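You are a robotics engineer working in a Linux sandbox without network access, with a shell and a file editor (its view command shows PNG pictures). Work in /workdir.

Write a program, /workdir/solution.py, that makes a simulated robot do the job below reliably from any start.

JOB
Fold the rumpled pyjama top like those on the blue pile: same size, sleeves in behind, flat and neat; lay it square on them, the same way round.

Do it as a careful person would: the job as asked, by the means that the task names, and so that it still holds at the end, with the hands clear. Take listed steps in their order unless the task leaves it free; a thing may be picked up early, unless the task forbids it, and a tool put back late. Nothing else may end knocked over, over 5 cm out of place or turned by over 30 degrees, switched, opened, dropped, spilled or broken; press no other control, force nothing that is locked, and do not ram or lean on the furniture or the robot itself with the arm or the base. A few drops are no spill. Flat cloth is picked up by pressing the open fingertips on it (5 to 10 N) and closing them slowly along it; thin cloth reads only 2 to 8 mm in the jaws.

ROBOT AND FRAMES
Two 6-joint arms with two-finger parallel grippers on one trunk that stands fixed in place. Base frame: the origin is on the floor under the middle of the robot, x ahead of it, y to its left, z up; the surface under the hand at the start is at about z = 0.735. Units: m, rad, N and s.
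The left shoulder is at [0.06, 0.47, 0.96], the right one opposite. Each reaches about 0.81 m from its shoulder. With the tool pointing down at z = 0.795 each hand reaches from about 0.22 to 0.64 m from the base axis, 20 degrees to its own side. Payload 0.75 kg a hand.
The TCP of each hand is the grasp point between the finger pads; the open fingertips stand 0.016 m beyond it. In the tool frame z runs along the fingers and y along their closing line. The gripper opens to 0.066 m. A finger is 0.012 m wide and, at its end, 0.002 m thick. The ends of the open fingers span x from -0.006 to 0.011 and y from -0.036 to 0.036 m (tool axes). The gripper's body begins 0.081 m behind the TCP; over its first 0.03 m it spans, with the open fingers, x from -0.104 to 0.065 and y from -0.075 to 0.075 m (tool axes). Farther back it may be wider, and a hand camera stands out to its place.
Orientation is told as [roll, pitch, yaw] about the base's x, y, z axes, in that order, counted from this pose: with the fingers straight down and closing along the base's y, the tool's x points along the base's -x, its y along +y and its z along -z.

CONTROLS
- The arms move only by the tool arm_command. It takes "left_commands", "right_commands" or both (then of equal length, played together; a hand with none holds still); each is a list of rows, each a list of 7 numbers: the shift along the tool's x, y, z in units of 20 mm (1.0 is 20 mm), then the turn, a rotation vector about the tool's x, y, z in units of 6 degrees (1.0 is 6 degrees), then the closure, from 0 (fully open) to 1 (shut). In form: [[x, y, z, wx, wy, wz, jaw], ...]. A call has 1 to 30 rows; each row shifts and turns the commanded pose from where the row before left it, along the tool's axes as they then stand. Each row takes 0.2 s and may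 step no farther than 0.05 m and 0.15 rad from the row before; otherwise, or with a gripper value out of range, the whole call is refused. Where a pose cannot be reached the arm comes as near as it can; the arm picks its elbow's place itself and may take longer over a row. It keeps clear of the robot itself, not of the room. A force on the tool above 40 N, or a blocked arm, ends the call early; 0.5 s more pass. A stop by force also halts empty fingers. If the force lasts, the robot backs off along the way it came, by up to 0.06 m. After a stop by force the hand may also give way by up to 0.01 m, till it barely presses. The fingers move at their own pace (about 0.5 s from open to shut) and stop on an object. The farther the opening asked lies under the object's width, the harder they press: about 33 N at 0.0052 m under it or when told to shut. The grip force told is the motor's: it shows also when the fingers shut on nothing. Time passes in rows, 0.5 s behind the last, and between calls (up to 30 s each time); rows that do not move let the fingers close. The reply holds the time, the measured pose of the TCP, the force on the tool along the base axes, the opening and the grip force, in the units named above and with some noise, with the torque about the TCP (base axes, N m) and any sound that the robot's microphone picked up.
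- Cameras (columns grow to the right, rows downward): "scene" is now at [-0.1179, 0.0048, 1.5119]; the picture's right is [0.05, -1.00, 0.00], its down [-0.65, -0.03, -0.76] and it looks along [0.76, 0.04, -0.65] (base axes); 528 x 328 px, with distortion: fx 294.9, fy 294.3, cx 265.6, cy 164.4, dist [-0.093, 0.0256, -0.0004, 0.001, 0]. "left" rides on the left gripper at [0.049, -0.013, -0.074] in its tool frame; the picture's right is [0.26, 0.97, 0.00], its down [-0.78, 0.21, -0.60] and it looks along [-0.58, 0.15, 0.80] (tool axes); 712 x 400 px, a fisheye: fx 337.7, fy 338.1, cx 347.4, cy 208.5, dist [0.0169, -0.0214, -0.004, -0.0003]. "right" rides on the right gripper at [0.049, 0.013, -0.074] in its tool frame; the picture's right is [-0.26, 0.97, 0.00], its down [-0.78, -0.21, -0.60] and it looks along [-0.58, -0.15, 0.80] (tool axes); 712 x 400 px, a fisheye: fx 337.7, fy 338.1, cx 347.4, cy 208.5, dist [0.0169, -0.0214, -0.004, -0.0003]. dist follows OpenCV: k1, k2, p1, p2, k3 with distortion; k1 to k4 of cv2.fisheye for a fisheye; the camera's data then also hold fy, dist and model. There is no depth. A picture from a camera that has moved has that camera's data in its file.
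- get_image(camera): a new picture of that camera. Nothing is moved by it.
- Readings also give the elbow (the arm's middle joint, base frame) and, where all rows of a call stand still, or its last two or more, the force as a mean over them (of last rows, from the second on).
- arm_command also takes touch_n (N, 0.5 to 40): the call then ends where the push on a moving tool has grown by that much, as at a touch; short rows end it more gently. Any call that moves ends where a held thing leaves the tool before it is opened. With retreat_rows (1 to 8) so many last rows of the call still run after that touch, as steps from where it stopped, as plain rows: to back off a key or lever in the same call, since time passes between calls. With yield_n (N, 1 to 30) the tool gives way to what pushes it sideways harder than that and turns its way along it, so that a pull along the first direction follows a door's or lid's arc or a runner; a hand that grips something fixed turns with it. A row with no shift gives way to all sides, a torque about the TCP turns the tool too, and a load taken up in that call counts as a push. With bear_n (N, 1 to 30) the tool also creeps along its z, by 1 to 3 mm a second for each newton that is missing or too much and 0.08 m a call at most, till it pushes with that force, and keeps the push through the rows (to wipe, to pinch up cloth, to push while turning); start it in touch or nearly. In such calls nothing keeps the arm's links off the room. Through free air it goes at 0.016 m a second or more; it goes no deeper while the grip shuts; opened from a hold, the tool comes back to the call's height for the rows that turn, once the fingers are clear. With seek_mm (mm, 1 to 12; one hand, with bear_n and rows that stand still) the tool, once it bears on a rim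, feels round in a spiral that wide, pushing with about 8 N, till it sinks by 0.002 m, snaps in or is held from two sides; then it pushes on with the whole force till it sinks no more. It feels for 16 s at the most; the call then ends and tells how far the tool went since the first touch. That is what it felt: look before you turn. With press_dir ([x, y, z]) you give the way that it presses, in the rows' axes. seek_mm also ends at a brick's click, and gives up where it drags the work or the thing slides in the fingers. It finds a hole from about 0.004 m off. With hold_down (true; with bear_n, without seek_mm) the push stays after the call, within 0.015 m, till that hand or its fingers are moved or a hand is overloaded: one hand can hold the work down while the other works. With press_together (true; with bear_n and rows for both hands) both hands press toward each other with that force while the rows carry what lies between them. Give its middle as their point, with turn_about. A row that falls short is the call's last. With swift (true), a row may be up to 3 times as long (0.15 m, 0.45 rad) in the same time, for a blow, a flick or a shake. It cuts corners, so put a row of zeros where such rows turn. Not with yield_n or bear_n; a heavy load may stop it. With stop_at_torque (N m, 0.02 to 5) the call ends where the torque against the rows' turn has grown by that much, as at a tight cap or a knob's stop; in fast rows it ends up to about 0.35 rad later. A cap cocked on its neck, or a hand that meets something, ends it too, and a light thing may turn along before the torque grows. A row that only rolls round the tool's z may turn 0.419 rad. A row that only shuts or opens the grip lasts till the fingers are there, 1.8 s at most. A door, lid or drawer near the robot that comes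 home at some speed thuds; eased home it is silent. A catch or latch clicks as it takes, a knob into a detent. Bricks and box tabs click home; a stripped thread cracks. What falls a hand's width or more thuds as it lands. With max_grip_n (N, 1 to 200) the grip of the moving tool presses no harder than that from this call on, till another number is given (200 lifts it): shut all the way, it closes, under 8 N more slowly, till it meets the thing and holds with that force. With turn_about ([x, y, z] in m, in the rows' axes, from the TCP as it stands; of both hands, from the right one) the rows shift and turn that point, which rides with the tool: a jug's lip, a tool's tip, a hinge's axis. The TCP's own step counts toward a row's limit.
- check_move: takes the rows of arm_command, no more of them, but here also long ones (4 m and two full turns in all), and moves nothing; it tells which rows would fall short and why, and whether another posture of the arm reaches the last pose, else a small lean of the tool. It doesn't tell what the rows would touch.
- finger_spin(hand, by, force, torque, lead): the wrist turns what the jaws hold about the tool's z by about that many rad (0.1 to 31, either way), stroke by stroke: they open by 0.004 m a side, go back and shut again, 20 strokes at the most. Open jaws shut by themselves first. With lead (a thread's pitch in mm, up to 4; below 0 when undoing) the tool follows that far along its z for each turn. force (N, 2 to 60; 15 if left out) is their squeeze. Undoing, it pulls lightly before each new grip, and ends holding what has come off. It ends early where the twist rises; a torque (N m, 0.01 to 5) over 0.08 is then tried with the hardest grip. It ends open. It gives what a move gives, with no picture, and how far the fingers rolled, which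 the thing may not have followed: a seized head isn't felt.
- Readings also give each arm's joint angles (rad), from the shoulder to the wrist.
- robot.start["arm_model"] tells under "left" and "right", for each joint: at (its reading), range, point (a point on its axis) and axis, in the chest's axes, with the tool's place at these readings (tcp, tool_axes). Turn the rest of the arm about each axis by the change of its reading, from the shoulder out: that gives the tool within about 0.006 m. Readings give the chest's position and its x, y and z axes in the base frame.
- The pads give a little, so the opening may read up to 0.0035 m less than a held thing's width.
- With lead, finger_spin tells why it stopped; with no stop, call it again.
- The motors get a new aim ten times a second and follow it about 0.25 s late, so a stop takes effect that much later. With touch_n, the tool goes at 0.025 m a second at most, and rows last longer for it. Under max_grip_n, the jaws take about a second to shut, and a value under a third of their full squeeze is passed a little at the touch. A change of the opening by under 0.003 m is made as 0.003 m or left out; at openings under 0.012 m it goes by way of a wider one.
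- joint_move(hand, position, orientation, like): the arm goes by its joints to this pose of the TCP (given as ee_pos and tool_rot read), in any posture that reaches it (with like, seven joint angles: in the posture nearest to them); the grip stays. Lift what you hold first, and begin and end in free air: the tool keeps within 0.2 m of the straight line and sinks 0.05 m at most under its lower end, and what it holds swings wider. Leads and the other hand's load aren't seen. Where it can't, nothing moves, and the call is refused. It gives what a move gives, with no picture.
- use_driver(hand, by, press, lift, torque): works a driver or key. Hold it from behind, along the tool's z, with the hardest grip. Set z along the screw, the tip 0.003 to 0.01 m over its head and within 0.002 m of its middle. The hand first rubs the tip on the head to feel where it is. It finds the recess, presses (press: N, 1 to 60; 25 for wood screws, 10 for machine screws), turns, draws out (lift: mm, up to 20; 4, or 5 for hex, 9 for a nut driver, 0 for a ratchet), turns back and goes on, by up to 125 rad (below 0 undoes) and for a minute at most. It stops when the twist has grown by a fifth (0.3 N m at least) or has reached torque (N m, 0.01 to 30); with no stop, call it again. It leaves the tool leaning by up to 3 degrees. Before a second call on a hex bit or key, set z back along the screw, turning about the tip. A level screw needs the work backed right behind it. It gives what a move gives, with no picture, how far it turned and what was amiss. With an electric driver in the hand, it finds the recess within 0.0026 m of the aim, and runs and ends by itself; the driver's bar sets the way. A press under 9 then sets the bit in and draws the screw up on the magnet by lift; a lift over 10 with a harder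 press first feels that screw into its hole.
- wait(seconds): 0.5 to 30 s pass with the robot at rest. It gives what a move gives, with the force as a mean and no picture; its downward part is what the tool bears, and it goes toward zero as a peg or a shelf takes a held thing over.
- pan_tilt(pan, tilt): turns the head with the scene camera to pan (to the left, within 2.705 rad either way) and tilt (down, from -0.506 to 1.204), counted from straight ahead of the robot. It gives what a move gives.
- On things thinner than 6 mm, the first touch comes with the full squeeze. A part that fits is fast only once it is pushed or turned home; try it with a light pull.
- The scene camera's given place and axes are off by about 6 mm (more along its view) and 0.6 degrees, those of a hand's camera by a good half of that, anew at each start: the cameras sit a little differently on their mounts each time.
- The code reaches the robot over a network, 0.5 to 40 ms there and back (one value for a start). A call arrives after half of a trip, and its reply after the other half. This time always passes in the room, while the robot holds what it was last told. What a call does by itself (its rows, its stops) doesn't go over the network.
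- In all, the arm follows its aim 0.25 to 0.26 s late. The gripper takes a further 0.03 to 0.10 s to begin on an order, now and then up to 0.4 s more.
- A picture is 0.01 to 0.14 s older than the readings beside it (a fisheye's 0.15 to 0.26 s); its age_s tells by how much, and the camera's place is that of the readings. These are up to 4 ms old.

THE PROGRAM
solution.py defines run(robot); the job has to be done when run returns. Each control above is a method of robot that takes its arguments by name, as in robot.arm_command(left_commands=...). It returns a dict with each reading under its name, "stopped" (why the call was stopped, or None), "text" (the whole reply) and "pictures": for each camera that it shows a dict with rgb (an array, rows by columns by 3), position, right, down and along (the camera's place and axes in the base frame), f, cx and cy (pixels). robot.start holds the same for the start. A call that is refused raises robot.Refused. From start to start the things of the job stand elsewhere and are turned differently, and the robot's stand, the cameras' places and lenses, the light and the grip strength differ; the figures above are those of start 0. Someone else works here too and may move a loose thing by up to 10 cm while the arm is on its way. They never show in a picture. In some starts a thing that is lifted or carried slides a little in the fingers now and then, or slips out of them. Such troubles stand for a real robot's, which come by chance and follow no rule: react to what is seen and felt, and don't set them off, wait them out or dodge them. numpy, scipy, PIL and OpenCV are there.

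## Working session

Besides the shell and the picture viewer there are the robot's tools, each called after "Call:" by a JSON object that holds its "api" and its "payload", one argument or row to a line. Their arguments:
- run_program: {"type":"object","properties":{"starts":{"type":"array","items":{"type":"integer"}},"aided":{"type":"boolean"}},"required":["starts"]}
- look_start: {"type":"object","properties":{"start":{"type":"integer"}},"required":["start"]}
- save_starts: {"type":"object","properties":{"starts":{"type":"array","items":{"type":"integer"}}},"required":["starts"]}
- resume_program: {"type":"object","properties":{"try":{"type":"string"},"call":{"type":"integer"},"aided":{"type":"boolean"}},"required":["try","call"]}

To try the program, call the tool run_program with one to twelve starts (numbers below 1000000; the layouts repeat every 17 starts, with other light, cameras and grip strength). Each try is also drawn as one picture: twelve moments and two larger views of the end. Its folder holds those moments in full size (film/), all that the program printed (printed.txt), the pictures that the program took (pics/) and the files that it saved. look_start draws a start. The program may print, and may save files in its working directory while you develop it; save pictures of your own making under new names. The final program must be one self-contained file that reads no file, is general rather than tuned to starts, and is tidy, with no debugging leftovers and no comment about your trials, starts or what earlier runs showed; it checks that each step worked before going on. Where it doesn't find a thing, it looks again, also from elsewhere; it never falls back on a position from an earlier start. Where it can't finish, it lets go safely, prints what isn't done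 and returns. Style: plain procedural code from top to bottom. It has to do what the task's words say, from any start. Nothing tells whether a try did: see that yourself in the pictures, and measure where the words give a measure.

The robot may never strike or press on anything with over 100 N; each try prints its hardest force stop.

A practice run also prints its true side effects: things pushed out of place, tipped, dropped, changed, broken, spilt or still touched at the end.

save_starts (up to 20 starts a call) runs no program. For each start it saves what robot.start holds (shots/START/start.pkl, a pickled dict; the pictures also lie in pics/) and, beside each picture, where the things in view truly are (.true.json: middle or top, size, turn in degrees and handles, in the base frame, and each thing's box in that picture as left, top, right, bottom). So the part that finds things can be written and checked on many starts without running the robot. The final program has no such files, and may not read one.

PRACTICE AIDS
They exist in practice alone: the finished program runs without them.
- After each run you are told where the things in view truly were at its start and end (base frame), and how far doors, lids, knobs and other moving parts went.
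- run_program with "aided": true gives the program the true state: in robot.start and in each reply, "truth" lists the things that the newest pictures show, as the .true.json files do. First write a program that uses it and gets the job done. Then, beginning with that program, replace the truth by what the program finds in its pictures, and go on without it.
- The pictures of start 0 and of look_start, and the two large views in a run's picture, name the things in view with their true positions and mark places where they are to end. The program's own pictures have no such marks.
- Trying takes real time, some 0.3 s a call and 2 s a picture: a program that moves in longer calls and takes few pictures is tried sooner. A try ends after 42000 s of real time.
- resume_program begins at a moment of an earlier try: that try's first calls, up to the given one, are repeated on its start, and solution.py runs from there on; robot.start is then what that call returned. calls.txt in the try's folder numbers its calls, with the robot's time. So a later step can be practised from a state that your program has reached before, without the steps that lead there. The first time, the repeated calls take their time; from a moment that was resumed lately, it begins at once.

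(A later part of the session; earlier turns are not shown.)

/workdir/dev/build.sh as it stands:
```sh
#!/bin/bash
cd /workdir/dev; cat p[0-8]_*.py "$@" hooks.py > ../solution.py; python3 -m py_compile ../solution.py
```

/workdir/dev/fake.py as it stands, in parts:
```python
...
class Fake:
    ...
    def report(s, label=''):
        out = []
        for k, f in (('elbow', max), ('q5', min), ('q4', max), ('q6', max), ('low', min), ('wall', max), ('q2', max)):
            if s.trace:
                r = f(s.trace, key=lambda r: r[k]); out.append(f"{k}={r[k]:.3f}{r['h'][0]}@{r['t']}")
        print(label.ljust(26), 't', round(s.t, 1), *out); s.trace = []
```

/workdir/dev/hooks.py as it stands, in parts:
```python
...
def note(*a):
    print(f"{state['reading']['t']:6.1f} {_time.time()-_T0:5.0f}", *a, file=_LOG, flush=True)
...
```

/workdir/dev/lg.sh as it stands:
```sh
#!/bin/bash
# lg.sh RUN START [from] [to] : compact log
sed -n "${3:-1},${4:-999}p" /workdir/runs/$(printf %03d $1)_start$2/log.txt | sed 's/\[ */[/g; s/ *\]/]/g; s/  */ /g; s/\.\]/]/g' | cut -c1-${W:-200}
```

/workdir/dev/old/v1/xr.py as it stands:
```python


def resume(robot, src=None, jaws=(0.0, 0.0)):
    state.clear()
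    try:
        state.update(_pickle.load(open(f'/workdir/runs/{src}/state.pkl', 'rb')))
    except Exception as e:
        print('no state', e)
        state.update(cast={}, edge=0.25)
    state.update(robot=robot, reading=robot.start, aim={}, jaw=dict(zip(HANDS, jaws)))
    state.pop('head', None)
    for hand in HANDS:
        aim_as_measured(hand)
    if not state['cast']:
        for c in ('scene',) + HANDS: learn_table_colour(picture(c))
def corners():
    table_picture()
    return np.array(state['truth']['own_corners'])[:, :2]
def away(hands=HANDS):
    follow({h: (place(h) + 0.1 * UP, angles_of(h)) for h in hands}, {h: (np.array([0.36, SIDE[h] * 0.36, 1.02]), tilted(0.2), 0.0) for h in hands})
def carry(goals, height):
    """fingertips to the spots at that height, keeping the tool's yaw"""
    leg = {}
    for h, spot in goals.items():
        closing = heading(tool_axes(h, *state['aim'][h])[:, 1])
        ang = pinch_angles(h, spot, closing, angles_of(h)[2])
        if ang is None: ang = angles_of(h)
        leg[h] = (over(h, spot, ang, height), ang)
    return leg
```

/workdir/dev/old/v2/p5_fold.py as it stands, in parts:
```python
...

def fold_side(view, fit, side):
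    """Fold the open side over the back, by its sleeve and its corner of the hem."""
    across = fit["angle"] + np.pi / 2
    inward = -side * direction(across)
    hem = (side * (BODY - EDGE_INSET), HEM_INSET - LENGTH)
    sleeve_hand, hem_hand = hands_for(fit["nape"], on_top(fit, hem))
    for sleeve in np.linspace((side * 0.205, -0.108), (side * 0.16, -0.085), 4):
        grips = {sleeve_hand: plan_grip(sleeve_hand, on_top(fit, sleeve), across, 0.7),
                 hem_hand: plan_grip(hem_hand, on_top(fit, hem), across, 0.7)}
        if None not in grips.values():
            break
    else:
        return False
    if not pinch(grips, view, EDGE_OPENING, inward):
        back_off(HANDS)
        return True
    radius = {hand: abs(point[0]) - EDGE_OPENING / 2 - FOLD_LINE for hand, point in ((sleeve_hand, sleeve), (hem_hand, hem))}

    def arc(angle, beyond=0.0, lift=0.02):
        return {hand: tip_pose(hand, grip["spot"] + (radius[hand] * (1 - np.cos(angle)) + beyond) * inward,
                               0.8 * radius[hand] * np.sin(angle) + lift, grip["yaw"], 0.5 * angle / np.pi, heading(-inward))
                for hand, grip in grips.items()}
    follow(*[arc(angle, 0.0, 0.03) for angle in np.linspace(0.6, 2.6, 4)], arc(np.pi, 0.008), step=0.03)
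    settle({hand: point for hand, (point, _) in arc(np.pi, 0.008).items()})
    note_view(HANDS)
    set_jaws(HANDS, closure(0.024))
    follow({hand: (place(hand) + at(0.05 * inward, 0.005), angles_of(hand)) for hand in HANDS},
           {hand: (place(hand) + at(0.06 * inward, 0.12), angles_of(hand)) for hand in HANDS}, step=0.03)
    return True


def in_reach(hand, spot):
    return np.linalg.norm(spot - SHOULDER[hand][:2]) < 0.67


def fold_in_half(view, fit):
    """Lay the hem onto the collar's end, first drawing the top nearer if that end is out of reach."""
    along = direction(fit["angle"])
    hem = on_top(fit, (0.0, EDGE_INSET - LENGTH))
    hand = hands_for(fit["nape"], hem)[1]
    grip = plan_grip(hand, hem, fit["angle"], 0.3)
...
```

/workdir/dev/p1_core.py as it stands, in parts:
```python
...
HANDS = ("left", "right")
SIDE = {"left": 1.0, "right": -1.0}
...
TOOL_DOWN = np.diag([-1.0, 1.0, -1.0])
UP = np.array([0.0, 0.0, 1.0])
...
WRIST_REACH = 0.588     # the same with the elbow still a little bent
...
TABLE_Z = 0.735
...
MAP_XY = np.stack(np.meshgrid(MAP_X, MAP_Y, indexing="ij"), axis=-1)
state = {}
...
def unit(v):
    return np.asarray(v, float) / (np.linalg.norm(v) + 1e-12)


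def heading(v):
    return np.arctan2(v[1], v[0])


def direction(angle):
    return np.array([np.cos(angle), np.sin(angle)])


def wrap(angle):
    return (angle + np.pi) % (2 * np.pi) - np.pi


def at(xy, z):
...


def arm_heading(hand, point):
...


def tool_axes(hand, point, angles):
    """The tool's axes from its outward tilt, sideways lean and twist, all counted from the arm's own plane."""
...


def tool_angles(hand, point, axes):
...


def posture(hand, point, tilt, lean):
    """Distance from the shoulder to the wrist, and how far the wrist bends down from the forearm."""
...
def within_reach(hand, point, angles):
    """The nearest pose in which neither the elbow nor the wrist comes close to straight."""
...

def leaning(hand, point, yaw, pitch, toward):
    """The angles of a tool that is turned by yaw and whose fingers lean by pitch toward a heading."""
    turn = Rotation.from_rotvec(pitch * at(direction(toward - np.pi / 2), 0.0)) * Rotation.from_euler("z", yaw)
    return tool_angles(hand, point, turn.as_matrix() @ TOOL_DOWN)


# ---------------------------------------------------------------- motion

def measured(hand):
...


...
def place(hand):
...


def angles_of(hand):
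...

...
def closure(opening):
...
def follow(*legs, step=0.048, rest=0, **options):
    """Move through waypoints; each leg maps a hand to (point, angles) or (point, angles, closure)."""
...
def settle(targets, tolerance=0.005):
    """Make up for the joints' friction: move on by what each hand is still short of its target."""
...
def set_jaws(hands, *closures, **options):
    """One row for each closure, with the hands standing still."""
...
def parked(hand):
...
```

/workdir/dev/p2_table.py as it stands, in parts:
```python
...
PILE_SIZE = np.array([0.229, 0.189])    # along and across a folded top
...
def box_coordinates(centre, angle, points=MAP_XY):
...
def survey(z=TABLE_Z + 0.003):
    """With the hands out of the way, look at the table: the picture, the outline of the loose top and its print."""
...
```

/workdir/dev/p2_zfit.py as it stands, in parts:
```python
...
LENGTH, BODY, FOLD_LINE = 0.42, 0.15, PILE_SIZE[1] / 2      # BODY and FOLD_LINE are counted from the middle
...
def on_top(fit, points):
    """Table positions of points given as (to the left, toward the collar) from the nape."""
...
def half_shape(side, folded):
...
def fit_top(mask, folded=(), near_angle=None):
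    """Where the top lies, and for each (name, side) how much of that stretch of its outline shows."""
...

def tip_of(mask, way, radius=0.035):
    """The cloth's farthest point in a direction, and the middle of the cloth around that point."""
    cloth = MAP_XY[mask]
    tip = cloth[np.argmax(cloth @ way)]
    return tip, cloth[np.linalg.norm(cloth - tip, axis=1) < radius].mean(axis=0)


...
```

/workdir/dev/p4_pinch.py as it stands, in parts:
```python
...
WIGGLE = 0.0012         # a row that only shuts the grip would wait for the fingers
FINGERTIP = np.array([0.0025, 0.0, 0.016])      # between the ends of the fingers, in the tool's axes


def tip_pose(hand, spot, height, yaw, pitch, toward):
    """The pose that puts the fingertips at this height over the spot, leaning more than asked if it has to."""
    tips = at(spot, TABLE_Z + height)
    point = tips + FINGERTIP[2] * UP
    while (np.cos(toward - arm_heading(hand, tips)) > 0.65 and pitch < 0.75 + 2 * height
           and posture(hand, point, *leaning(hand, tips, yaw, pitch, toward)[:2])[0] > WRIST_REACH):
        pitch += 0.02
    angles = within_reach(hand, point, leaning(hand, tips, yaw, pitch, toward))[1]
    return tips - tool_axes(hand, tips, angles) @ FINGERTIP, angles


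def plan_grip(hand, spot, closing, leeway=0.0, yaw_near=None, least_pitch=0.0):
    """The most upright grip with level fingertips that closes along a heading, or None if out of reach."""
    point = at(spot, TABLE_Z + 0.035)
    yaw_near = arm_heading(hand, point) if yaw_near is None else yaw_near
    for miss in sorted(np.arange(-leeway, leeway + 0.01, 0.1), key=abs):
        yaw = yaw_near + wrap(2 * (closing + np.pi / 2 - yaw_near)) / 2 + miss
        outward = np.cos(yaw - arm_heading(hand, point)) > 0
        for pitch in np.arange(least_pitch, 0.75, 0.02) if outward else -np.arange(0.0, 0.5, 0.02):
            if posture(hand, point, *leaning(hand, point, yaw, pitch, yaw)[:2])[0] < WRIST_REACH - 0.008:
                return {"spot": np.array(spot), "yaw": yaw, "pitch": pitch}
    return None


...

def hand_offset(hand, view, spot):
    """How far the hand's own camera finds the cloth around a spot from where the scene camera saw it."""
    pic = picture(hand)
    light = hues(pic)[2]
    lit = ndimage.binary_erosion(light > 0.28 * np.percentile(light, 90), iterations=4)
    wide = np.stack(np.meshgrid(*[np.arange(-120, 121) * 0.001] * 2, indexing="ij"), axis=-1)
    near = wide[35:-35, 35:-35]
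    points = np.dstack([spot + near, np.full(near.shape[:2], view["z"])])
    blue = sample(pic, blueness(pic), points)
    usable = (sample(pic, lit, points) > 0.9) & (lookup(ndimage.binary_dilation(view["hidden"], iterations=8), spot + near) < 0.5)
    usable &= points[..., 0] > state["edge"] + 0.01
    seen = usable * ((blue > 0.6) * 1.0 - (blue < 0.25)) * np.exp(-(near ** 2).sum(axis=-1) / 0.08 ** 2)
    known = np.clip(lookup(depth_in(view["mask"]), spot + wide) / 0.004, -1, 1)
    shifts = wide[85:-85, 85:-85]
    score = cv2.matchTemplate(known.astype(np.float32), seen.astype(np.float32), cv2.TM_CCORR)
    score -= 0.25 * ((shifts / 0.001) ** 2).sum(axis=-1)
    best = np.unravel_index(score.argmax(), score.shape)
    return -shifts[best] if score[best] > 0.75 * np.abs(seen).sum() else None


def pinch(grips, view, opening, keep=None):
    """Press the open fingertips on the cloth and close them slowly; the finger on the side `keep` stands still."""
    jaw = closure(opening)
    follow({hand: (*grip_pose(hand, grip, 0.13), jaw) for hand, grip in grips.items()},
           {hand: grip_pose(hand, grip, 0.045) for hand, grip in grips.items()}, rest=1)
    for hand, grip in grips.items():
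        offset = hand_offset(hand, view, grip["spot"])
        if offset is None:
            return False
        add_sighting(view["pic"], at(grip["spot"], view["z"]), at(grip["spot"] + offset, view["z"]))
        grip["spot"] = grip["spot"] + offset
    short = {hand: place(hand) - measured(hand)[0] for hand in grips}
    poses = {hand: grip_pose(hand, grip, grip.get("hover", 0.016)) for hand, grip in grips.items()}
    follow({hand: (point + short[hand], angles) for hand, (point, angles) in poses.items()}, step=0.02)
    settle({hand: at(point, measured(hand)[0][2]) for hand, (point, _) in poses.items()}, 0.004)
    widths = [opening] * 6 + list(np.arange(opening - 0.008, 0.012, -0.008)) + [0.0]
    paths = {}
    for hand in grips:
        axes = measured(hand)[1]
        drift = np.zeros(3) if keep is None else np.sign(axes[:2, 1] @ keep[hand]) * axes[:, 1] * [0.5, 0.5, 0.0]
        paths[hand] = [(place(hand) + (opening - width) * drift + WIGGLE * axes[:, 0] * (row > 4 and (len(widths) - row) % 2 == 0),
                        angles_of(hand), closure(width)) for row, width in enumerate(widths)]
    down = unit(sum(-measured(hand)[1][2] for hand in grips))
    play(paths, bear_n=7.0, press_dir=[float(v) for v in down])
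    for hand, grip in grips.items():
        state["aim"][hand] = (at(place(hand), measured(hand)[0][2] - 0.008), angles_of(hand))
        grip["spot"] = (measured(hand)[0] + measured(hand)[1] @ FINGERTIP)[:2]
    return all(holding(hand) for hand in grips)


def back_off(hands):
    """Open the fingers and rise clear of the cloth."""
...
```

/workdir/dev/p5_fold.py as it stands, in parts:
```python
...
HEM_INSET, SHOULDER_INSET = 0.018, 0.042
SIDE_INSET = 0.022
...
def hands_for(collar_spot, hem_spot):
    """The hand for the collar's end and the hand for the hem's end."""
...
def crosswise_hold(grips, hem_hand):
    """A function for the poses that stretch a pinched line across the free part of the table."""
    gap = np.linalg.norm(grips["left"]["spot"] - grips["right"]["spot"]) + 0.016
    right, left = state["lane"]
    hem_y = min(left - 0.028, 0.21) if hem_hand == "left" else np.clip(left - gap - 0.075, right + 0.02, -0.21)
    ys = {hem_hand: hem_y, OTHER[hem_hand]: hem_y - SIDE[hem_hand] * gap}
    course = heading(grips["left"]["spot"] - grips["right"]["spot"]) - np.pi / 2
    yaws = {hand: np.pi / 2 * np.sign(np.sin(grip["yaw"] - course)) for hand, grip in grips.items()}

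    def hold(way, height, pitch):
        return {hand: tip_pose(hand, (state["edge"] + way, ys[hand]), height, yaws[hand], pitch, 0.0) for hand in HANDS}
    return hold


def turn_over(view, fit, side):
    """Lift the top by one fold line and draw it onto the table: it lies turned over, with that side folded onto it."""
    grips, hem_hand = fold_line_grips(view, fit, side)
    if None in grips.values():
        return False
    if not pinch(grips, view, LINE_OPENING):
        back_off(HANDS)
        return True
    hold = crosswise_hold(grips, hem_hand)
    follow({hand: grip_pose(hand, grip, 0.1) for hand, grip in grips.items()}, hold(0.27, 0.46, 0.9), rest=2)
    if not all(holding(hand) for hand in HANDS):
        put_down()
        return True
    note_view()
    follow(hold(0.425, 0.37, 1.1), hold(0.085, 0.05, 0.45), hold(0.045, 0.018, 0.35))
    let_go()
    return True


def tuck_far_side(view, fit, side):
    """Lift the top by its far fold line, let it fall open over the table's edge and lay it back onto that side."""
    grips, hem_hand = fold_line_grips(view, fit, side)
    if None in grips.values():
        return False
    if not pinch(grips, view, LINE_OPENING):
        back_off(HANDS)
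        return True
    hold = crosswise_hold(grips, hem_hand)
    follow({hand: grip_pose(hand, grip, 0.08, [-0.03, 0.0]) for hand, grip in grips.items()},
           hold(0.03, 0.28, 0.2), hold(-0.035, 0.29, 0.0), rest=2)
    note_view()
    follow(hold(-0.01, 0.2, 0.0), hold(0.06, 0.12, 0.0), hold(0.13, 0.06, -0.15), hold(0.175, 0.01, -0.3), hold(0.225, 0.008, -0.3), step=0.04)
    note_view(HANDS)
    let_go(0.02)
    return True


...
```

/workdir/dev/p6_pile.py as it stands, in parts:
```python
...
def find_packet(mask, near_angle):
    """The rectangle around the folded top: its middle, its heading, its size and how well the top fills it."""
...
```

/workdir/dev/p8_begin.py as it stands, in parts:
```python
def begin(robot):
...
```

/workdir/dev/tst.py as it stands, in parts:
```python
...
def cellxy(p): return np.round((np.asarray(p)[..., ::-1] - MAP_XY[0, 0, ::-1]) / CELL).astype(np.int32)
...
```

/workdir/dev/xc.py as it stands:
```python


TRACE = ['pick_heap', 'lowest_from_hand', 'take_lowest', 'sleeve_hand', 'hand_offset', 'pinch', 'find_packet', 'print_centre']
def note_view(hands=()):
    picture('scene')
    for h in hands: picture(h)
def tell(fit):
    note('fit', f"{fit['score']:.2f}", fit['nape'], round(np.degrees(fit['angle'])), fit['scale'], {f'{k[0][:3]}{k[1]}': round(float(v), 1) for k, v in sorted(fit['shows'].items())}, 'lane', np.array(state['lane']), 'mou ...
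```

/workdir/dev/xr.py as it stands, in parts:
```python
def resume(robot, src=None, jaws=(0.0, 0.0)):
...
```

```bash
cd /workdir/dev; mkdir -p old/v3; cp p*.py old/v3/
python3 - <<'E'
s=open('p4_pinch.py').read()
a=s.index('def plan_grip'); b=s.index('def hand_offset')
s=s[:a]+'''def plan_grip(hand, spot, closing, leeway=0.0, scoop=0.0):
    """The most upright grip that closes along a heading, with the finger on that side lower by `scoop`; or None."""
    point, radial = at(spot, TABLE_Z + 0.035), arm_heading(hand, spot)
    for miss in sorted(np.arange(-leeway, leeway + 0.01, 0.1), key=abs):
        yaw = radial + wrap(2 * (closing + np.pi / 2 - radial)) / 2 + miss
        for pitch in np.arange(0.0, 0.75, 0.02) * np.sign(np.cos(yaw - radial)):
            lean = pitch * direction(yaw) - scoop * direction(closing + miss)
            if posture(hand, point, *leaning(hand, point, yaw, lean)[:2])[0] < WRIST_REACH - 0.008:
                return {"spot": np.array(spot), "yaw": yaw, "lean": lean, "out": direction(closing + miss)}
    return None


def plan_clamp(hand, inner, out, opening, leeway=0.0, scoop=SCOOP):
    """A grip in which one finger stays over the inner spot while the other comes in from the heading `out`."""
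    grip = plan_grip(hand, inner + opening / 2 * direction(out), out, leeway, scoop)
    return grip and dict(grip, spot=inner + opening / 2 * grip["out"], one_sided=True)


def grip_pose(hand, grip, height, shift=0.0):
    return tip_pose(hand, grip["spot"] + shift, height, grip["yaw"], grip["lean"])


'''+s[b:]
a=s.index('def tip_pose'); b=s.index('def plan_grip')
s=s[:a]+'''def tip_pose(hand, spot, height, yaw, lean):
    """The pose that puts the fingertips at this height over the spot, leaning more than asked if it has to."""
    tips, lean = at(spot, TABLE_Z + height), np.array(lean, float)
    point = tips + FINGERTIP[2] * UP
    while (unit(lean) @ direction(arm_heading(hand, tips)) > 0.65 and np.linalg.norm(lean) < 0.75 + 2 * height
           and posture(hand, point, *leaning(hand, tips, yaw, lean)[:2])[0] > WRIST_REACH):
        lean += 0.02 * unit(lean)
    angles = within_reach(hand, point, leaning(hand, tips, yaw, lean))[1]
    angles[2] = np.clip(angles[2], -MOST_TWIST, MOST_TWIST)
    return tips - tool_axes(hand, tips, angles) @ FINGERTIP, angles


'''+s[b:]
s=s.replace("FINGERTIP = np.array","SCOOP = 0.25            # the lean that lets the outer finger slide under an edge\nMOST_TWIST = 2.7\nFINGERTIP = np.array")
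s=s.replace('''def pinch(grips, view, opening, keep=None):
    """Press the open fingertips on the cloth and close them slowly; the finger on the side `keep` stands still."""''','''def pinch(grips, view, opening):
    """Press the open fingertips on the cloth and close them slowly."""''')
s=s.replace('''grip.get("hover", 0.016))''','''0.02 if "one_sided" in grip else 0.016)''')
s=s.replace('''    for hand in grips:
        axes = measured(hand)[1]
        drift = np.zeros(3) if keep is None else np.sign(axes[:2, 1] @ keep[hand]) * axes[:, 1] * [0.5, 0.5, 0.0]''','''    for hand, grip in grips.items():
        axes = measured(hand)[1]
        drift = at(-0.5 * grip["out"] * ("one_sided" in grip), 0.0)''')
s+='''

def draw_out(hands):
    """Open the fingers a little, draw them back along their length and rise."""
    set_jaws(hands, closure(0.022))
    back = {hand: place(hand) - 0.04 * measured(hand)[1][:, 2] + 0.02 * UP for hand in hands}
    follow({hand: (back[hand], angles_of(hand)) for hand in hands},
           {hand: (back[hand] + 0.09 * UP, angles_of(hand)) for hand in hands}, step=0.035)
'''
open('p4_pinch.py','w').write(s)
s=open('p1_core.py').read()
a=s.index('def leaning'); b=s.index('# ---------------------------------------------------------------- motion')
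s=s[:a]+'''def leaning(hand, point, yaw, lean):
    """The angles of a tool that is turned by yaw and whose fingers then lean along a level vector, by its length."""
    turn = Rotation.from_rotvec([lean[1], -lean[0], 0.0]) * Rotation.from_euler("z", yaw)
    return tool_angles(hand, point, turn.as_matrix() @ TOOL_DOWN)


'''+s[b:]
open('p1_core.py','w').write(s)
s=open('p2_zfit.py').read()
s=s.replace('''def tip_of(''','''def way_out(mask, inner, angle):
    """How far it is from a spot on the cloth to its outline, along a heading."""
    along, across = box_coordinates(inner, angle, MAP_XY[mask])
    return np.median([np.max(along[np.abs(across - way) < 0.003], initial=-0.1) for way in np.linspace(-0.012, 0.012, 5)])


def tip_of(''')
open('p2_zfit.py','w').write(s)
s=open('p5_fold.py').read()
s=s[:s.index('def tuck_far_side')]
s=s.replace("yaws[hand], pitch, 0.0) for hand in HANDS}","yaws[hand], (pitch, 0.0)) for hand in HANDS}")
s+='''def fold_side(view, fit, side):
    """Fold the open side over the back, by its sleeve and its corner of the hem."""
    mask, out = view["mask"], fit["angle"] + side * np.pi / 2
    outward, opening = direction(out), 0.034
    hem = on_top(fit, (side * 0.12, -LENGTH + 0.03))
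    hem += (way_out(mask, hem, out) - 0.02) * outward - (way_out(mask, hem, fit["angle"] + np.pi) - HEM_INSET) * direction(fit["angle"])
    sleeve = on_top(fit, (side * 0.18, -0.115))
    sleeve += (way_out(mask, sleeve, out) - opening - 0.014) * outward
    sleeve_hand, hem_hand = hands_for(fit["nape"], hem)
    for short in np.arange(0.0, 0.05, 0.01):
        grips = {sleeve_hand: plan_clamp(sleeve_hand, sleeve - short * outward, out, opening, 0.6, 0.0),
                 hem_hand: plan_clamp(hem_hand, hem, out, opening, 0.6, 0.12)}
        if None not in grips.values():
            break
    else:
        return False
    radius = {hand: way_out(mask, spot, out + np.pi) - PILE_SIZE[1] for hand, spot in ((sleeve_hand, sleeve - short * outward), (hem_hand, hem))}
    note('radius', radius, grips)
    if not pinch(grips, view, opening):
        back_off(HANDS)
        return True

    def over(share, rise, height, lean):
        return {hand: tip_pose(hand, grip["spot"] - share * radius[hand] * outward, rise * radius[hand] + height, grip["yaw"],
                               (1 - lean) * grip["lean"] + 0.6 * lean * outward) for hand, grip in grips.items()}
    note_view(HANDS)
    follow(over(0.2, 0.45, 0.035, 0.0), over(1.0, 0.8, 0.035, 0.4), over(1.6, 0.35, 0.025, 0.9), over(2.0, 0.0, 0.016, 1.0), step=0.025)
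    settle({hand: point for hand, (point, _) in over(2.0, 0.0, 0.016, 1.0).items()})
    note_view(HANDS)
    draw_out(HANDS)
    return True


def corner_clamps(mask, middle, end, slants, depth, opening):
    """Grips at the two corners of one end of the cloth, each slanting outward by its angle."""
    grips = {}
    for hand, slant in slants.items():
        aside = end + np.sign(slant) * np.pi / 2
        inner = middle + (way_out(mask, middle, aside) - SIDE_INSET) * direction(aside)
        inner += (way_out(mask, inner, end) - depth) * direction(end)
        grips[hand] = plan_clamp(hand, inner, end + slant, opening, 0.5)
    return grips


def flipped_yaw(grip, end, share):
    """A slanting grip has to turn as the cloth is turned over toward the opposite of the heading `end`."""
    return grip["yaw"] - 2 * share * wrap(heading(grip["out"]) - end)


def fold_hem_over(view, fit):
    """Lift the hem by its corners, which draws the collar within reach, and lay it on the shoulders."""
    mask, along, end = view["mask"], direction(fit["angle"]), fit["angle"] + np.pi
    grips = corner_clamps(mask, on_top(fit, (0.0, 0.04 - LENGTH)), end, {"left": -0.01, "right": 0.75}, 0.024, 0.044)
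    if None in grips.values():
        return False
    note('grips', grips)
    if not pinch(grips, view, 0.044):
        back_off(HANDS)
        return True
    note_view(HANDS)
    neck = np.array(state['truth']['neck'][:2])
    apart = {hand: 0.003 * SIDE[hand] * direction(fit["angle"] + np.pi / 2) for hand in HANDS}

    def hold(way, height, share, aside=apart):
        return {hand: tip_pose(hand, grip["spot"] + way * along + aside[hand], height, flipped_yaw(grip, end, share),
                               (1 - share) * grip["lean"] + 0.45 * share * direction(arm_heading(hand, grip["spot"] + way * along)))
                for hand, grip in grips.items()}
    follow(hold(0.0, 0.1, 0.2), hold(0.0, 0.22, 0.4), step=0.035)
    note_view()
    drawn = np.array(state['truth']['neck'][:2]) - neck
    travel = LENGTH - 0.012 - 2 * 0.024 + drawn @ along
    note('drawn', drawn, travel)
    follow(hold(travel - 0.17, 0.19, 0.6), hold(travel - 0.07, 0.08, 0.9), step=0.035, rest=1)
    note_view(HANDS)
    follow(hold(travel - 0.02, 0.03, 1.0), hold(travel, 0.018, 1.0), step=0.025)
    settle({hand: point for hand, (point, _) in hold(travel, 0.018, 1.0).items()})
    note_view(HANDS)
    draw_out(HANDS)
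    return True
'''
open('p5_fold.py','w').write(s)
E
cat > x8.py <<'E'
def run(robot):
    resume(robot, '014_start10'); state.pop('pile')
    view = survey()
    fit = fit_top(view['mask'], (-1,), -np.pi / 2); tell(fit)
    fold_side(view, fit, 1)
    view = survey()
    fit = fit_top(view['mask'], (1, -1), fit['angle']); tell(fit)
    note('widths', [way_out(view['mask'], on_top(fit, (0, b)), fit['angle'] + np.pi / 2) + way_out(view['mask'], on_top(fit, (0, b)), fit['angle'] - np.pi / 2) for b in (-0.05, -0.13, -0.21, -0.3, -0.39)])
    fold_hem_over(view, fit)
    view = survey(TABLE_Z + 0.008)
    find_packet(view['mask'], fit['angle'])
E
./build.sh xr.py xc.py x8.py && cat fake.py sim1.py
```

```text
"""Kinematic stand-in for the robot: checks rows, reach and timing offline."""
import pickle, numpy as np
from scipy.spatial.transform import Rotation
DOWN = np.diag([-1.0, 1.0, -1.0])
class Fake:
    class Refused(Exception): pass
    def __init__(s, start=0):
        s.start = pickle.load(open(f'/workdir/shots/{start}/start.pkl', 'rb'))
        s.r = dict(s.start); s.t = 0
        s.P = {h: (np.array(s.start[h + '_ee_pos']), Rotation.from_euler('xyz', s.start[h + '_tool_rot']).as_matrix() @ DOWN) for h in ('left', 'right')}
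        s.trace = []
    def arm_command(s, **k):
        for h in s.P:
            rows = k.get(h + '_commands')
            if not rows: continue
            assert len(rows) <= 30
            p, R = s.P[h]
            for r in rows:
                d, w = np.array(r[:3]) * 0.02, np.array(r[3:6]) * np.radians(6)
                f = 3 if k.get('swift') else 1
                assert np.linalg.norm(d) <= 0.05 * f and np.linalg.norm(w) <= 0.15 * f and 0 <= r[6] <= 1, (d, w, r)
                p = p + R @ d; R = R @ Rotation.from_rotvec(w).as_matrix()
                sh = np.array([0.06, 0.47 if h == 'left' else -0.47, 0.96])
                assert np.linalg.norm(p - 0.2 * R[:, 2] - sh) < 0.595
                w = p - 0.2 * R[:, 2] - sh; d = np.linalg.norm(w); el = np.arcsin(w[2] / d); al = np.arccos(d / 0.606)
                u = w[:2] / np.linalg.norm(w[:2])
                elbow = sh + 0.306 * np.append(u * np.cos(el + al), np.sin(el + al))
                fore = (w + sh - elbow) / np.linalg.norm(w + sh - elbow)
                n = np.array([-u[1], u[0], 0]); dn = np.cross(n, fore); t = R[:, 2]
                q4 = np.arctan2(t @ np.cross(fore, dn), t @ dn); n2 = Rotation.from_rotvec(q4 * fore).apply(n)
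                q6 = np.arctan2(np.cross(n2, R[:, 1]) @ t, n2 @ R[:, 1])
                box = np.array([[x, y, z] for x in (-0.115, 0.065) for y in (-0.075, 0.075) for z in (-0.081, -0.13)]) @ R.T + p
                s.trace.append(dict(h=h, t=round(s.t, 1), p=p, elbow=abs(elbow[1]), q5=np.arccos(fore @ t), q4=abs(q4), q6=abs(q6), low=box[:, 2].min() - 0.735, wall=box[:, 1].max(), d=d, q2=el + al))
            s.P[h] = p, R; n = len(rows)
            s.r[h + '_ee_pos'] = list(p); s.r[h + '_tool_rot'] = list(Rotation.from_matrix(R @ DOWN).as_euler('xyz'))
            s.r[h + '_width'] = max(0.003, 0.066 * (1 - rows[-1][6]))
        s.t += 0.2 * n + 0.5
        s.r.update(t=s.t, stopped=None, text='')
        return dict(s.r)
    def pan_tilt(s, **k): s.t += 1; return dict(s.r)
    def get_image(s, camera): return dict(s.r, pictures=s.start['pictures'])
    def report(s, label=''):
        out = []
        for k, f in (('elbow', max), ('q5', min), ('q4', max), ('q6', max), ('low', min), ('wall', max), ('q2', max)):
            if s.trace:
                r = f(s.trace, key=lambda r: r[k]); out.append(f"{k}={r[k]:.3f}{r['h'][0]}@{r['t']}")
        print(label.ljust(26), 't', round(s.t, 1), *out); s.trace = []
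exec(open('/workdir/dev/tst.py').read()); exec(open('/workdir/dev/fake.py').read())
def note_view(*a): pass
def hand_offset(*a): return np.zeros(2)
def add_sighting(*a): pass
def poly(fit, folded):
    im = np.zeros(MAP_XY.shape[:2], np.uint8)
    cv2.fillPoly(im, [cellxy(on_top(fit, [(s * a, b) for s in (1, -1) for (a, b), _ in half_shape(s, folded)[::s]]))], 1); return im > 0
def mk(nape, angle, hem=1, folded=()):
    fit = dict(nape=np.array(nape), angle=np.radians(angle), scale=np.ones(2), shows={('hem', 1): hem, ('hem', -1): hem})
    return dict(mask=poly(fit, folded), pic=None, z=0.738), fit
def park(): follow({h: parked(h) for h in HANDS})
_pg = plan_grip
def plan_grip(*a, **k):
    g = _pg(*a, **k)
    if VERB: print('   grip', a[0], a[1], None if g is None else (round(np.degrees(g['yaw'])), round(g['pitch'], 2)), 'closing', round(np.degrees(a[2])))
    return g
VERB = len(sys.argv) > 1
CASES = ((0.25, (-0.28, 0.14), (0.475, 0.272, 23)), (0.25, (-0.28, 0.3), (0.451, 0.435, -30)), (0.25, (-0.28, 0.2), (0.478, 0.344, 31)), (0.25, (-0.28, 0.17), (0.583, 0.31, 32)), (0.30, (-0.23, 0.27), (0.46, 0.38, -14)))
for edge, lane, pile in CASES:
  for sl in ('right', 'left'):
    R = Fake(); begin(R); state.update(edge=edge, lane=lane, pile=dict(centre=np.array(pile[:2]), angle=np.radians(pile[2])))
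    print('==', edge, lane, sl); s = SIDE[sl]
    follow(abreast(0.5, -0.04, 1.22, 0.51, 1.2)); R.trace = []
    lay_diagonally(sl, 0.51); ends = {h: place(h)[:2] + [0.02, 0] for h in HANDS}; park(); R.trace = []
    ang = s * (51 + 20); side = -int(s)
    view, fit = mk((0, 0), ang, 0); fit['nape'] = ends[OTHER[sl]] - on_top(fit, (side * 0.15, -0.42)); view, fit = mk(fit['nape'], ang, 0)
    turn_over(view, fit, side); y = place(sl)[1] + s * 0.042; park(); R.trace = []
    view, fit = mk((edge + 0.035 + 0.095, y), s * 90, folded=(-side,))
    r = tuck_far_side(view, fit, side); park(); R.report(f'far {r}')
    view, fit = mk((edge + 0.235 - 0.095, y), s * 90, folded=(side,))
    r = tuck_near_side(view, fit, -side); park(); R.report(f'near {r}')
    view, fit = mk((edge + 0.235 - 0.095, y), s * 90, folded=(1, -1))
    r = fold_in_half(view, fit); park(); R.report(f'half {r}')
```

```bash
cd /workdir/dev; cat > sim2.py <<'E'
exec(open('/workdir/dev/tst.py').read()); exec(open('/workdir/dev/fake.py').read())
def note_view(*a):
    state['truth'] = dict(neck=[0, next(NECK), 0])
import itertools
NECK = itertools.cycle([0.0, 0.1])
def note(*a):
    if VERB: print('   ', *a)
def hand_offset(*a, **k): return np.zeros(2)
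def add_sighting(*a): pass
def poly(fit, folded):
    im = np.zeros(MAP_XY.shape[:2], np.uint8)
    cv2.fillPoly(im, [cellxy(on_top(fit, [(s * a, b) for s in (1, -1) for (a, b), _ in half_shape(s, folded)[::s]]))], 1); return im > 0
def mk(nape, angle, hem=1, folded=()):
    fit = dict(nape=np.array(nape), angle=np.radians(angle), scale=np.ones(2), shows={('hem', 1): hem, ('hem', -1): hem})
    return dict(mask=poly(fit, folded), pic=None, z=0.738), fit
def park(): follow({h: parked(h) for h in HANDS})
_pg = plan_grip
def plan_grip(*a, **k):
    g = _pg(*a, **k)
    if VERB: print('   grip', a[0], a[1], None if g is None else (round(np.degrees(g['yaw'])), g['lean'], round(np.degrees(heading(g['out'])))), 'closing', round(np.degrees(a[2])))
    return g
VERB = len(sys.argv) > 1
for edge, y in ((0.25, -0.21), (0.25, -0.25), (0.30, -0.24)):
    R = Fake(); begin(R); state.update(edge=edge, lane=(-0.3, 0.25)); park(); R.trace = []
    print('==', edge, y)
    view, fit = mk((edge + 0.04 + 0.095, y), -90, folded=(-1,))
    r = fold_side(view, fit, 1); park(); R.report(f'side {r}')
    view, fit = mk((edge + 0.04 + 0.095, y), -90, folded=(-1, 1))
    NECK = itertools.cycle([0.0, 0.1])
    r = fold_hem_over(view, fit); park(); R.report(f'hem {r}')
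E
python3 sim2.py v
```

```text
== 0.25 -0.21
   grip right [ 0.589 -0.095] (84, array([0.062, 0.617]), -6) closing 0
   grip left [0.531 0.192] (-90, array([-0.12,  0.  ]), 0) closing 0
    radius {'right': np.float64(0.09300000000000025), 'left': np.float64(0.0350000000000002)} {'right': {'spot': array([ 0.589, -0.097]), 'yaw': np.float64(1.4707963267948967), 'lean': array([0.062, 0.617]), 'out': array([ 0.995, -0.1  ]), 'one_sided': True}, 'left': {'spot': array([0.531, 0.192]), 'yaw': np.float64(-1.5707963267948966), 'lean': array([-0.12,  0.  ]), 'out': array([ 1., -0.]), 'one_sided': True}}
side True                  t 18.9 elbow=0.540r@15.6 q5=0.442l@12.7 q4=1.243l@12.7 q6=1.390r@7.1 low=0.050r@12.7 wall=0.588l@15.6 q2=2.201l@15.6
   grip left [0.458 0.208] (-1, array([-0.002, -0.25 ]), 89) closing 89
   grip right [0.297 0.202] None closing 133
hem False                  t 19.6 elbow=0.440r@18.9 q5=1.343l@18.9 q4=0.000l@18.9 q6=0.000l@18.9 low=0.361l@18.9 wall=0.588l@18.9 q2=2.201l@18.9
== 0.25 -0.25
   grip right [ 0.589 -0.135] (90, array([0.  , 0.52]), 0) closing 0
   grip left [0.531 0.152] (-90, array([-0.12, -0.08]), 0) closing 0
    radius {'right': np.float64(0.09300000000000025), 'left': np.float64(0.0350000000000002)} {'right': {'spot': array([ 0.589, -0.135]), 'yaw': np.float64(1.5707963267948961), 'lean': array([0.  , 0.52]), 'out': array([ 1., -0.]), 'one_sided': True}, 'left': {'spot': array([0.531, 0.152]), 'yaw': np.float64(-1.5707963267948966), 'lean': array([-0.12, -0.08]), 'out': array([ 1., -0.]), 'one_sided': True}}
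side True                  t 18.9 elbow=0.538r@15.6 q5=0.507l@12.7 q4=1.116r@12.7 q6=1.432r@7.1 low=0.054r@12.7 wall=0.588l@15.6 q2=2.201l@15.6
   grip left [0.458 0.168] (-1, array([-0.002, -0.25 ]), 89) closing 89
   grip right [0.297 0.162] (49, array([0.663, 0.376]), 139) closing 133
    grips {'left': {'spot': array([0.458, 0.168]), 'yaw': np.float64(-0.01000000000000012), 'lean': array([-0.002, -0.25 ]), 'out': array([0.01, 1.  ]), 'one_sided': True}, 'right': {'spot': array([0.295, 0.161]), 'yaw': np.float64(0.8499999999999999), 'lean': array([0.663, 0.376]), 'out': array([-0.751,  0.66 ]), 'one_sided': True}}
    drawn [0.  0.1] 0.26
hem True                   t 38.3 elbow=0.566r@18.9 q5=0.263r@32.1 q4=0.874r@24.1 q6=1.861r@30.8 low=0.032r@24.1 wall=0.588l@35.0 q2=2.215r@18.9
== 0.3 -0.24
   grip right [ 0.639 -0.125] (67, array([0.265, 0.626]), -23) closing 0
   grip left [0.581 0.162] (-90, array([-0.12, -0.58]), 0) closing 0
    radius {'right': np.float64(0.09300000000000025), 'left': np.float64(0.0350000000000002)} {'right': {'spot': array([ 0.638, -0.132]), 'yaw': np.float64(1.1707963267948966), 'lean': array([0.265, 0.626]), 'out': array([ 0.921, -0.389]), 'one_sided': True}, 'left': {'spot': array([0.581, 0.162]), 'yaw': np.float64(-1.570796326794897), 'lean': array([-0.12, -0.58]), 'out': array([ 1., -0.]), 'one_sided': True}}
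side True                  t 18.9 elbow=0.526r@15.6 q5=0.477r@9.4 q4=1.015r@12.7 q6=1.505l@7.1 low=0.043r@12.7 wall=0.588l@15.6 q2=2.201l@15.6
   grip left [0.508 0.178] (-1, array([-0.002, -0.25 ]), 89) closing 89
   grip right [0.347 0.172] (66, array([0.514, 0.537]), 156) closing 133
    grips {'left': {'spot': array([0.508, 0.178]), 'yaw': np.float64(-0.009999999999999898), 'lean': array([-0.002, -0.25 ]), 'out': array([0.01, 1.  ]), 'one_sided': True}, 'right': {'spot': array([0.342, 0.165]), 'yaw': np.float64(1.1499999999999995), 'lean': array([0.514, 0.537]), 'out': array([-0.913,  0.408]), 'one_sided': True}}
    drawn [0.  0.1] 0.26
hem True                   t 39.1 elbow=0.551r@18.9 q5=0.261r@32.9 q4=0.641r@24.3 q6=2.071r@31.6 low=0.015l@32.9 wall=0.588l@35.8 q2=2.210r@18.9
```

```bash
cd /workdir/dev; python3 - <<'E'
s=open('p5_fold.py').read()
s=s.replace('min(left - 0.028, 0.21) if','min(left - 0.028, 0.145) if')
s=s.replace("follow(hold(0.425, 0.37, 1.1), hold(0.085, 0.05, 0.45), hold(0.045, 0.018, 0.35))","follow(hold(0.42, 0.37, 1.1), hold(0.33, 0.25, 0.9), hold(0.09, 0.045, 0.45), hold(0.04, 0.018, 0.35))")
open('p5_fold.py','w').write(s)
E
cat > x8.py <<'E'
def widths(view, fit):
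    note('widths', np.array([way_out(view['mask'], on_top(fit, (0, b)), fit['angle'] + np.pi / 2) + way_out(view['mask'], on_top(fit, (0, b)), fit['angle'] - np.pi / 2) for b in (-0.05, -0.13, -0.21, -0.3, -0.39)]))
def run(robot):
    resume(robot, '014_start10'); state.pop('pile')
    view = survey()
    fit = fit_top(view['mask'], (1,), -np.pi / 2); tell(fit)
    side = 1 if on_top(fit, (0.1, 0))[0] > fit['nape'][0] else -1
    fit = fit_top(view['mask'], (-side,), -np.pi / 2); tell(fit)
    turn_over(view, fit, side)
    view = survey()
    fit = fit_top(view['mask'], (-1,), -np.pi / 2); tell(fit); widths(view, fit)
    fold_side(view, fit, 1)
    view = survey()
    fit = fit_top(view['mask'], (1, -1), fit['angle']); tell(fit); widths(view, fit)
    fold_hem_over(view, fit)
    view = survey(TABLE_Z + 0.008)
    find_packet(view['mask'], fit['angle'])
E
./build.sh xr.py xc.py x8.py
```

```text
(no output)
```

Call:
{"api": "resume_program", "payload": {
  "try": "014_start10",
  "call": 46,
  "aided": true
}}

```text
start 10: the program ran to its end; ended at 140 s after 42 calls; force stops 0; side effects: none; picture: runs/021_start10/film.png
truly, at the start (base frame, m): rumpled pyjama top middle [0.475, -0.005, 0.757], its own corners (two of the hem, then the upper outer ends) [[0.427, -0.033, 0.738], [0.478, 0.001, 0.737], [0.514, -0.063, 0.736], [0.42, 0.105, 0.736]], the middle of its top edge [0.517, 0.035, 0.737], 22% lying open; folded pyjama top middle [0.478, 0.344, 0.766], turned -59.0 degrees; folded pyjama top middle [0.484, 0.349, 0.745], turned -61.0 degrees; slatted drainer middle [0.32, -0.355, 0.744], turned 0.0 degrees; pink soap middle [0.32, -0.47, 0.747], turned 0.0 degrees
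truly, at the end (base frame, m): rumpled pyjama top middle [0.389, -0.043, 0.743], its own corners (two of the hem, then the upper outer ends) [[0.335, 0.184, 0.741], [0.445, 0.154, 0.743], [0.417, -0.101, 0.756], [0.436, -0.158, 0.742]], the middle of its top edge [0.377, -0.241, 0.737], 55% lying open; pink soap middle [0.32, -0.47, 0.747], turned 0.0 degrees; soap dish middle [0.32, -0.595, 0.75], turned 0.0 degrees; slatted drainer middle [0.32, -0.355, 0.744], turned 0.0 degrees; soap lid middle [0.32, -0.72, 0.759], turned 0.0 degrees; folded pyjama top middle [0.478, 0.344, 0.766], turned -59.0 degrees; folded pyjama top middle [0.484, 0.349, 0.745], turned -61.0 degrees
```

```bash
cd /workdir/dev; W=250 ./lg.sh 21 10 | sed -E 's/\{pic:<pic>[^}]*\}//; s/ pile .*//' | grep -v "pic \['[0-9]*_[lr]"
```

```text
 81.3 2 #1 1 l[0.241 0.499 1.028] e[2. -1. -2] F[4. 3. -8] w65.0 q4=0.0 r[0.241 -0.501 1.032] e[1. -1. 2] F[5. -1. 2] w65.9 q4=0.0
 82.3 3 #3 pic ['063_scene'] [[0.561, 0.192, 0.737], [0.306, 0.181, 0.75], [0.382, -0.097, 0.746], [0.616, -0.136, 0.736]] [0.363, -0.2, 0.737] 0.81
 82.3 3 fit 0.39 [0.422 -0.205] -99 [1.007 0.978] {'hem-1': 0.7, 'hem1': 1.0, 'nec-1': 1.0, 'nec1': 0.4, 'sho-1': 0.4, 'sho1': 0.0, 'sid-1': 0.0, 'sid1': 0.6, 'sle-1': 0.1} lane [-0.27 0.197] mount [-0.006 -0.009 -0.007 0.001 -0.003 0.004]
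 82.3 4 fit 0.70 [0.363 -0.195] -99 [1.016 0.977] {'hem-1': 0.8, 'hem1': 0.8, 'nec-1': 1.0, 'nec1': 1.0, 'sho-1': 1.0, 'sho1': 1.0, 'sid-1': 0.2, 'sid1': 1.0, 'sle1': 0.9} lane [-0.27 0.197] mount [-0.006 -0.009 -0.007 0.001 -0.003 0.004]
 87.3 6 #4 18 l[0.523 0.176 0.805] e[4. 1. 9] F[1. -1. 5] w40.1 q4=-0.0 r[0.469 -0.167 0.803] e[5. 0. 7] F[3. 2. 4] w38.9 q4=-0.0
 87.3 7 < hand_offset (right, , [0.464 -0.17]) -> [0.002 -0.007]
 87.3 7 < hand_offset (left, , [0.52 0.177]) -> [-0.007 0.001]
 88.5 8 #7 2 l[0.514 0.175 0.767] e[6. 0. 10] F[4. -2. 5] w40.1 q4=-0.0 r[0.468 -0.175 0.769] e[7. -0. 8] F[3. 3. 5] w38.9 q4=-0.0
 91.0 21 #8 10 l[0.516 0.174 0.753] e[8. -1. -5] F[-4. 3. 12] w3.8 q4=-0.0 r[0.468 -0.175 0.753] e[7. -1. -8] F[-13. -10. 12] w4.9 q4=-0.0
 91.0 21 < pinch ({right:{spot:[0.468 -0.178], yaw:1.410, lean:[0. 0], out:[0.987 -0.16]}, left:{spot:[0.517 0.176], yaw:-1.731, lean:[-0. 0], out:[0.987 -0.16 -> True
 94.1 39 #9 13 l[0.51 0.134 1.185] e[3. -8. -20] F[-3. 5. -10] w3.6 q4=-0.7 r[0.515 -0.22 1.184] e[7. 6. -21] F[-1. -2. -10] w4.3 q4=-0.6
 94.1 40 #10 pic ['072_scene'] [[0.534, 0.161, 1.15], [0.524, 0.152, 0.926], [0.501, -0.173, 0.857], [0.566, -0.176, 1.046]] [0.531, -0.257, 1.095] 0.15 pile
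 98.3 65 #11 17 l[0.292 0.14 0.766] e[7. -3. -2] F[1. -2. 4] w3.6 q4=-0.7 r[0.297 -0.226 0.771] e[13. 0. 3] F[2. 3. 4] w3.1 q4=-0.9
 100.2 71 #12 1 l[0.292 0.14 0.765] e[7. -3. -3] F[1. -2. 1] w46.2 q4=-0.7 r[0.295 -0.225 0.77] e[11. 1. 2] F[1. -1. 3] w45.8 q4=-0.9
 101.3 73 #13 3 l[0.269 0.145 0.849] e[4. 2. -19] F[-0. 1. -8] w46.2 q4=-0.5 r[0.267 -0.233 0.857] e[2. -7. -11] F[0. -0. -7] w45.8 q4=-0.5
 105.2 75 #14 14 l[0.24 0.497 1.021] e[-0. -3. -9] F[1. 1. -6] w66.0 q4=-0.0 r[0.242 -0.501 1.024] e[2. -1. -6] F[1. 2. -8] w63.7 q4=-0.0
 105.2 75 #15 pic ['078_scene'] [[0.327, 0.164, 0.742], [0.531, 0.162, 0.737], [0.604, -0.174, 0.741], [0.432, -0.176, 0.743]] [0.373, -0.259, 0.737] 0.76
 105.2 76 fit 0.87 [0.385 -0.254] -91 [1.019 0.984] {'hem-1': 1.0, 'hem1': 1.0, 'nec-1': 0.9, 'nec1': 0.9, 'sho-1': 1.0, 'sho1': 1.0, 'sid-1': 1.0, 'sid1': 1.0, 'sle1': 0.5} lane [-0.272 0.193] mount [-0.005 -0.01 -0.005 0.001 -0.004 0.002]
 105.2 76 widths [0.266 0.304 0.252 0.254 0.258]
 105.2 76 radius {'right': np.float64(0.07523051508007944), 'left': np.float64(0.05148107071757074)} {'right': {'spot': array([0.573, -0.144]), 'yaw': np.float64(1.553456968901731), 'lean': array([0.005, 0.28]), 'out': array([1. , -0.017]), 'one_side
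 109.9 78 #16 17 l[0.551 0.141 0.797] e[4. 2. 1] F[3. -3. 4] w34.0 q4=0.3 r[0.58 -0.15 0.798] e[7. -4. 2] F[5. 2. 4] w33.7 q4=0.2
 109.9 78 < hand_offset (right, , [0.573 -0.144]) -> [-0.005 -0.002]
 109.9 79 < hand_offset (left, , [0.545 0.137]) -> [-0.002 -0.001]
 111.0 80 #19 2 l[0.547 0.14 0.77] e[5. 3. 0] F[6. -2. 4] w34.0 q4=0.3 r[0.568 -0.149 0.768] e[7. -5. -1] F[8. 3. 3] w33.7 q4=0.3
 113.5 91 #20 9 l[0.534 0.139 0.753] e[9. 1. -16] F[21. -10. 8] w1.9 q4=0.3 r[0.558 -0.147 0.756] e[14. -4. -13] F[21. 9. 9] w1.8 q4=0.3
 113.5 91 < pinch ({right:{spot:[0.558 -0.145], yaw:1.553, lean:[0.005 0.28], out:[1. -0.017], one_sided:True}, left:{spot:[0.532 0.137], yaw:-1.588, lean:[-0.125 -> True
 113.5 92 #21 pic ['085_scene'] [[0.345, 0.171, 0.742], [0.54, 0.158, 0.739], [0.589, -0.158, 0.752], [0.439, -0.172, 0.743]] [0.379, -0.255, 0.737] 0.74
 116.5 109 #24 11 l[0.425 0.137 0.769] e[5. 1. 5] F[3. -3. 5] w1.7 q4=-1.1 r[0.405 -0.142 0.763] e[6. -2. -1] F[2. 3. 4] w1.9 q4=-1.1
 117.3 115 #25 1 l[0.422 0.137 0.764] e[6. 2. 4] F[2. -3. 5] w1.7 q4=-1.1 r[0.399 -0.14 0.762] e[7. -3. -3] F[2. 0. 2] w1.9 q4=-1.2
 117.3 115 #26 pic ['090_scene'] [[0.341, 0.171, 0.742], [0.433, 0.163, 0.75], [0.418, -0.115, 0.757], [0.439, -0.172, 0.741]] [0.379, -0.255, 0.737] 0.55
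 118.7 125 #29 1 l[0.422 0.137 0.763] e[6. 2. 4] F[-1. 2. 1] w21.7 q4=-1.1 r[0.399 -0.141 0.761] e[7. -3. -3] F[1. 1. 3] w21.8 q4=-1.2
 120.5 132 #30 5 l[0.391 0.14 0.882] e[-2. 4. -20] F[-0. 1. -7] w21.7 q4=-0.7 r[0.369 -0.146 0.887] e[-0. -9. -21] F[-1. -2. -8] w21.9 q4=-0.8
 123.8 133 #31 14 l[0.239 0.498 1.023] e[-1. -2. -7] F[3. 0. -8] w64.1 q4=-0.0 r[0.24 -0.5 1.021] e[1. -0. -9] F[3. 1. -8] w65.9 q4=-0.0
 123.8 134 #32 pic ['097_scene'] [[0.341, 0.172, 0.742], [0.435, 0.162, 0.75], [0.418, -0.117, 0.756], [0.435, -0.174, 0.742]] [0.375, -0.256, 0.737] 0.55
 123.8 135 fit 0.92 [0.388 -0.251] -92 [1.018 0.993] {'hem-1': 1.0, 'hem1': 1.0, 'nec-1': 0.9, 'nec1': 0.8, 'sho-1': 1.0, 'sho1': 1.0, 'sid-1': 1.0, 'sid1': 1.0} lane [-0.272 0.193] mount [-0.005 -0.01 -0.006 0.001 -0.004 0.002]
 123.8 135 widths [0.202 0.198 0.19 0.192 0.192]
 123.8 135 grips {'left': {'spot': array([0.473, 0.16]), 'yaw': np.float64(-0.03770533267392928), 'lean': array([-0.009, -0.25]), 'out': array([0.038, 0.999]), 'one_sided': True}, 'right': {'spot': array([0.307, 0.159]), 'yaw': np.float64(0.922294667
 128.9 137 #33 19 l[0.478 0.164 0.798] e[2. 0. 2] F[3. -3. 4] w44.2 q4=0.3 r[0.303 0.147 0.779] e[4. -8. -15] F[-4. -16. 5] w45.6 q4=-0.8
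 128.9 138 < hand_offset (left, , [0.473 0.16]) -> [-0.001 0.008]
 128.9 139 < hand_offset (right, , [0.307 0.159]) -> [-0.008 -0.011]
 130.0 139 #36 2 l[0.475 0.172 0.773] e[2. 0. 5] F[5. -2. 5] w44.2 q4=0.3 r[0.302 0.147 0.775] e[15. -5. -8] F[6. 12. 3] w45.6 q4=-0.8
 130.8 140 #37 1 l[0.475 0.172 0.773] e[2. -0. 5] F[4. -1. 5] w44.2 q4=0.3 r[0.302 0.145 0.772] e[25. -4. -11] F[5. 10. 2] w45.6 q4=-0.8 !! right hand out of reach, approached as far as the arm can: row 1 (row 1: the arm would meet the robot's body; 
 133.3 151 #38 10 l[0.469 0.155 0.753] e[-6. 5. -20] F[-12. 9. 8] w2.1 q4=0.3 r[0.313 0.14 0.752] e[-7. 7. -20] F[2. 12. 1] w0.0 q4=-0.8
 133.3 151 < pinch ({left:{spot:[0.466 0.151], yaw:-0.038, lean:[-0.009 -0.25], out:[0.038 0.999], one_sided:True}, right:{spot:[0.321 0.143], yaw:0.922, lean:[0.61 0. -> False
 135.2 163 #39 1 l[0.47 0.151 0.758] e[-5. 1. 13] F[-7. 2. 5] w45.1 q4=0.3 r[0.319 0.139 0.757] e[-0. 7. 13] F[-1. -8. 7] w45.5 q4=-0.8
 136.4 169 #40 3 l[0.463 0.156 0.844] e[-12. 6. -22] F[-2. 1. -7] w45.8 q4=0.2 r[0.312 0.132 0.845] e[-7. 0. -18] F[0. -4. -7] w46.4 q4=-0.7
 140.2 171 #41 16 l[0.233 0.499 1.031] e[-7. -1. 1] F[7. -1. -1] w64.7 q4=0.0 r[0.248 -0.493 1.038] e[8. 7. 8] F[2. -0. -8] w66.0 q4=0.0
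 140.2 172 #42 pic ['109_scene'] [[0.335, 0.184, 0.741], [0.445, 0.154, 0.743], [0.417, -0.101, 0.756], [0.436, -0.158, 0.742]] [0.377, -0.241, 0.737] 0.55
 140.2 172 < find_packet (<(380, 581)>, -1.599) -> {centre:[0.388 -0.03], angle:-1.546, size:[0.415 0.195], fill:0.988}
```

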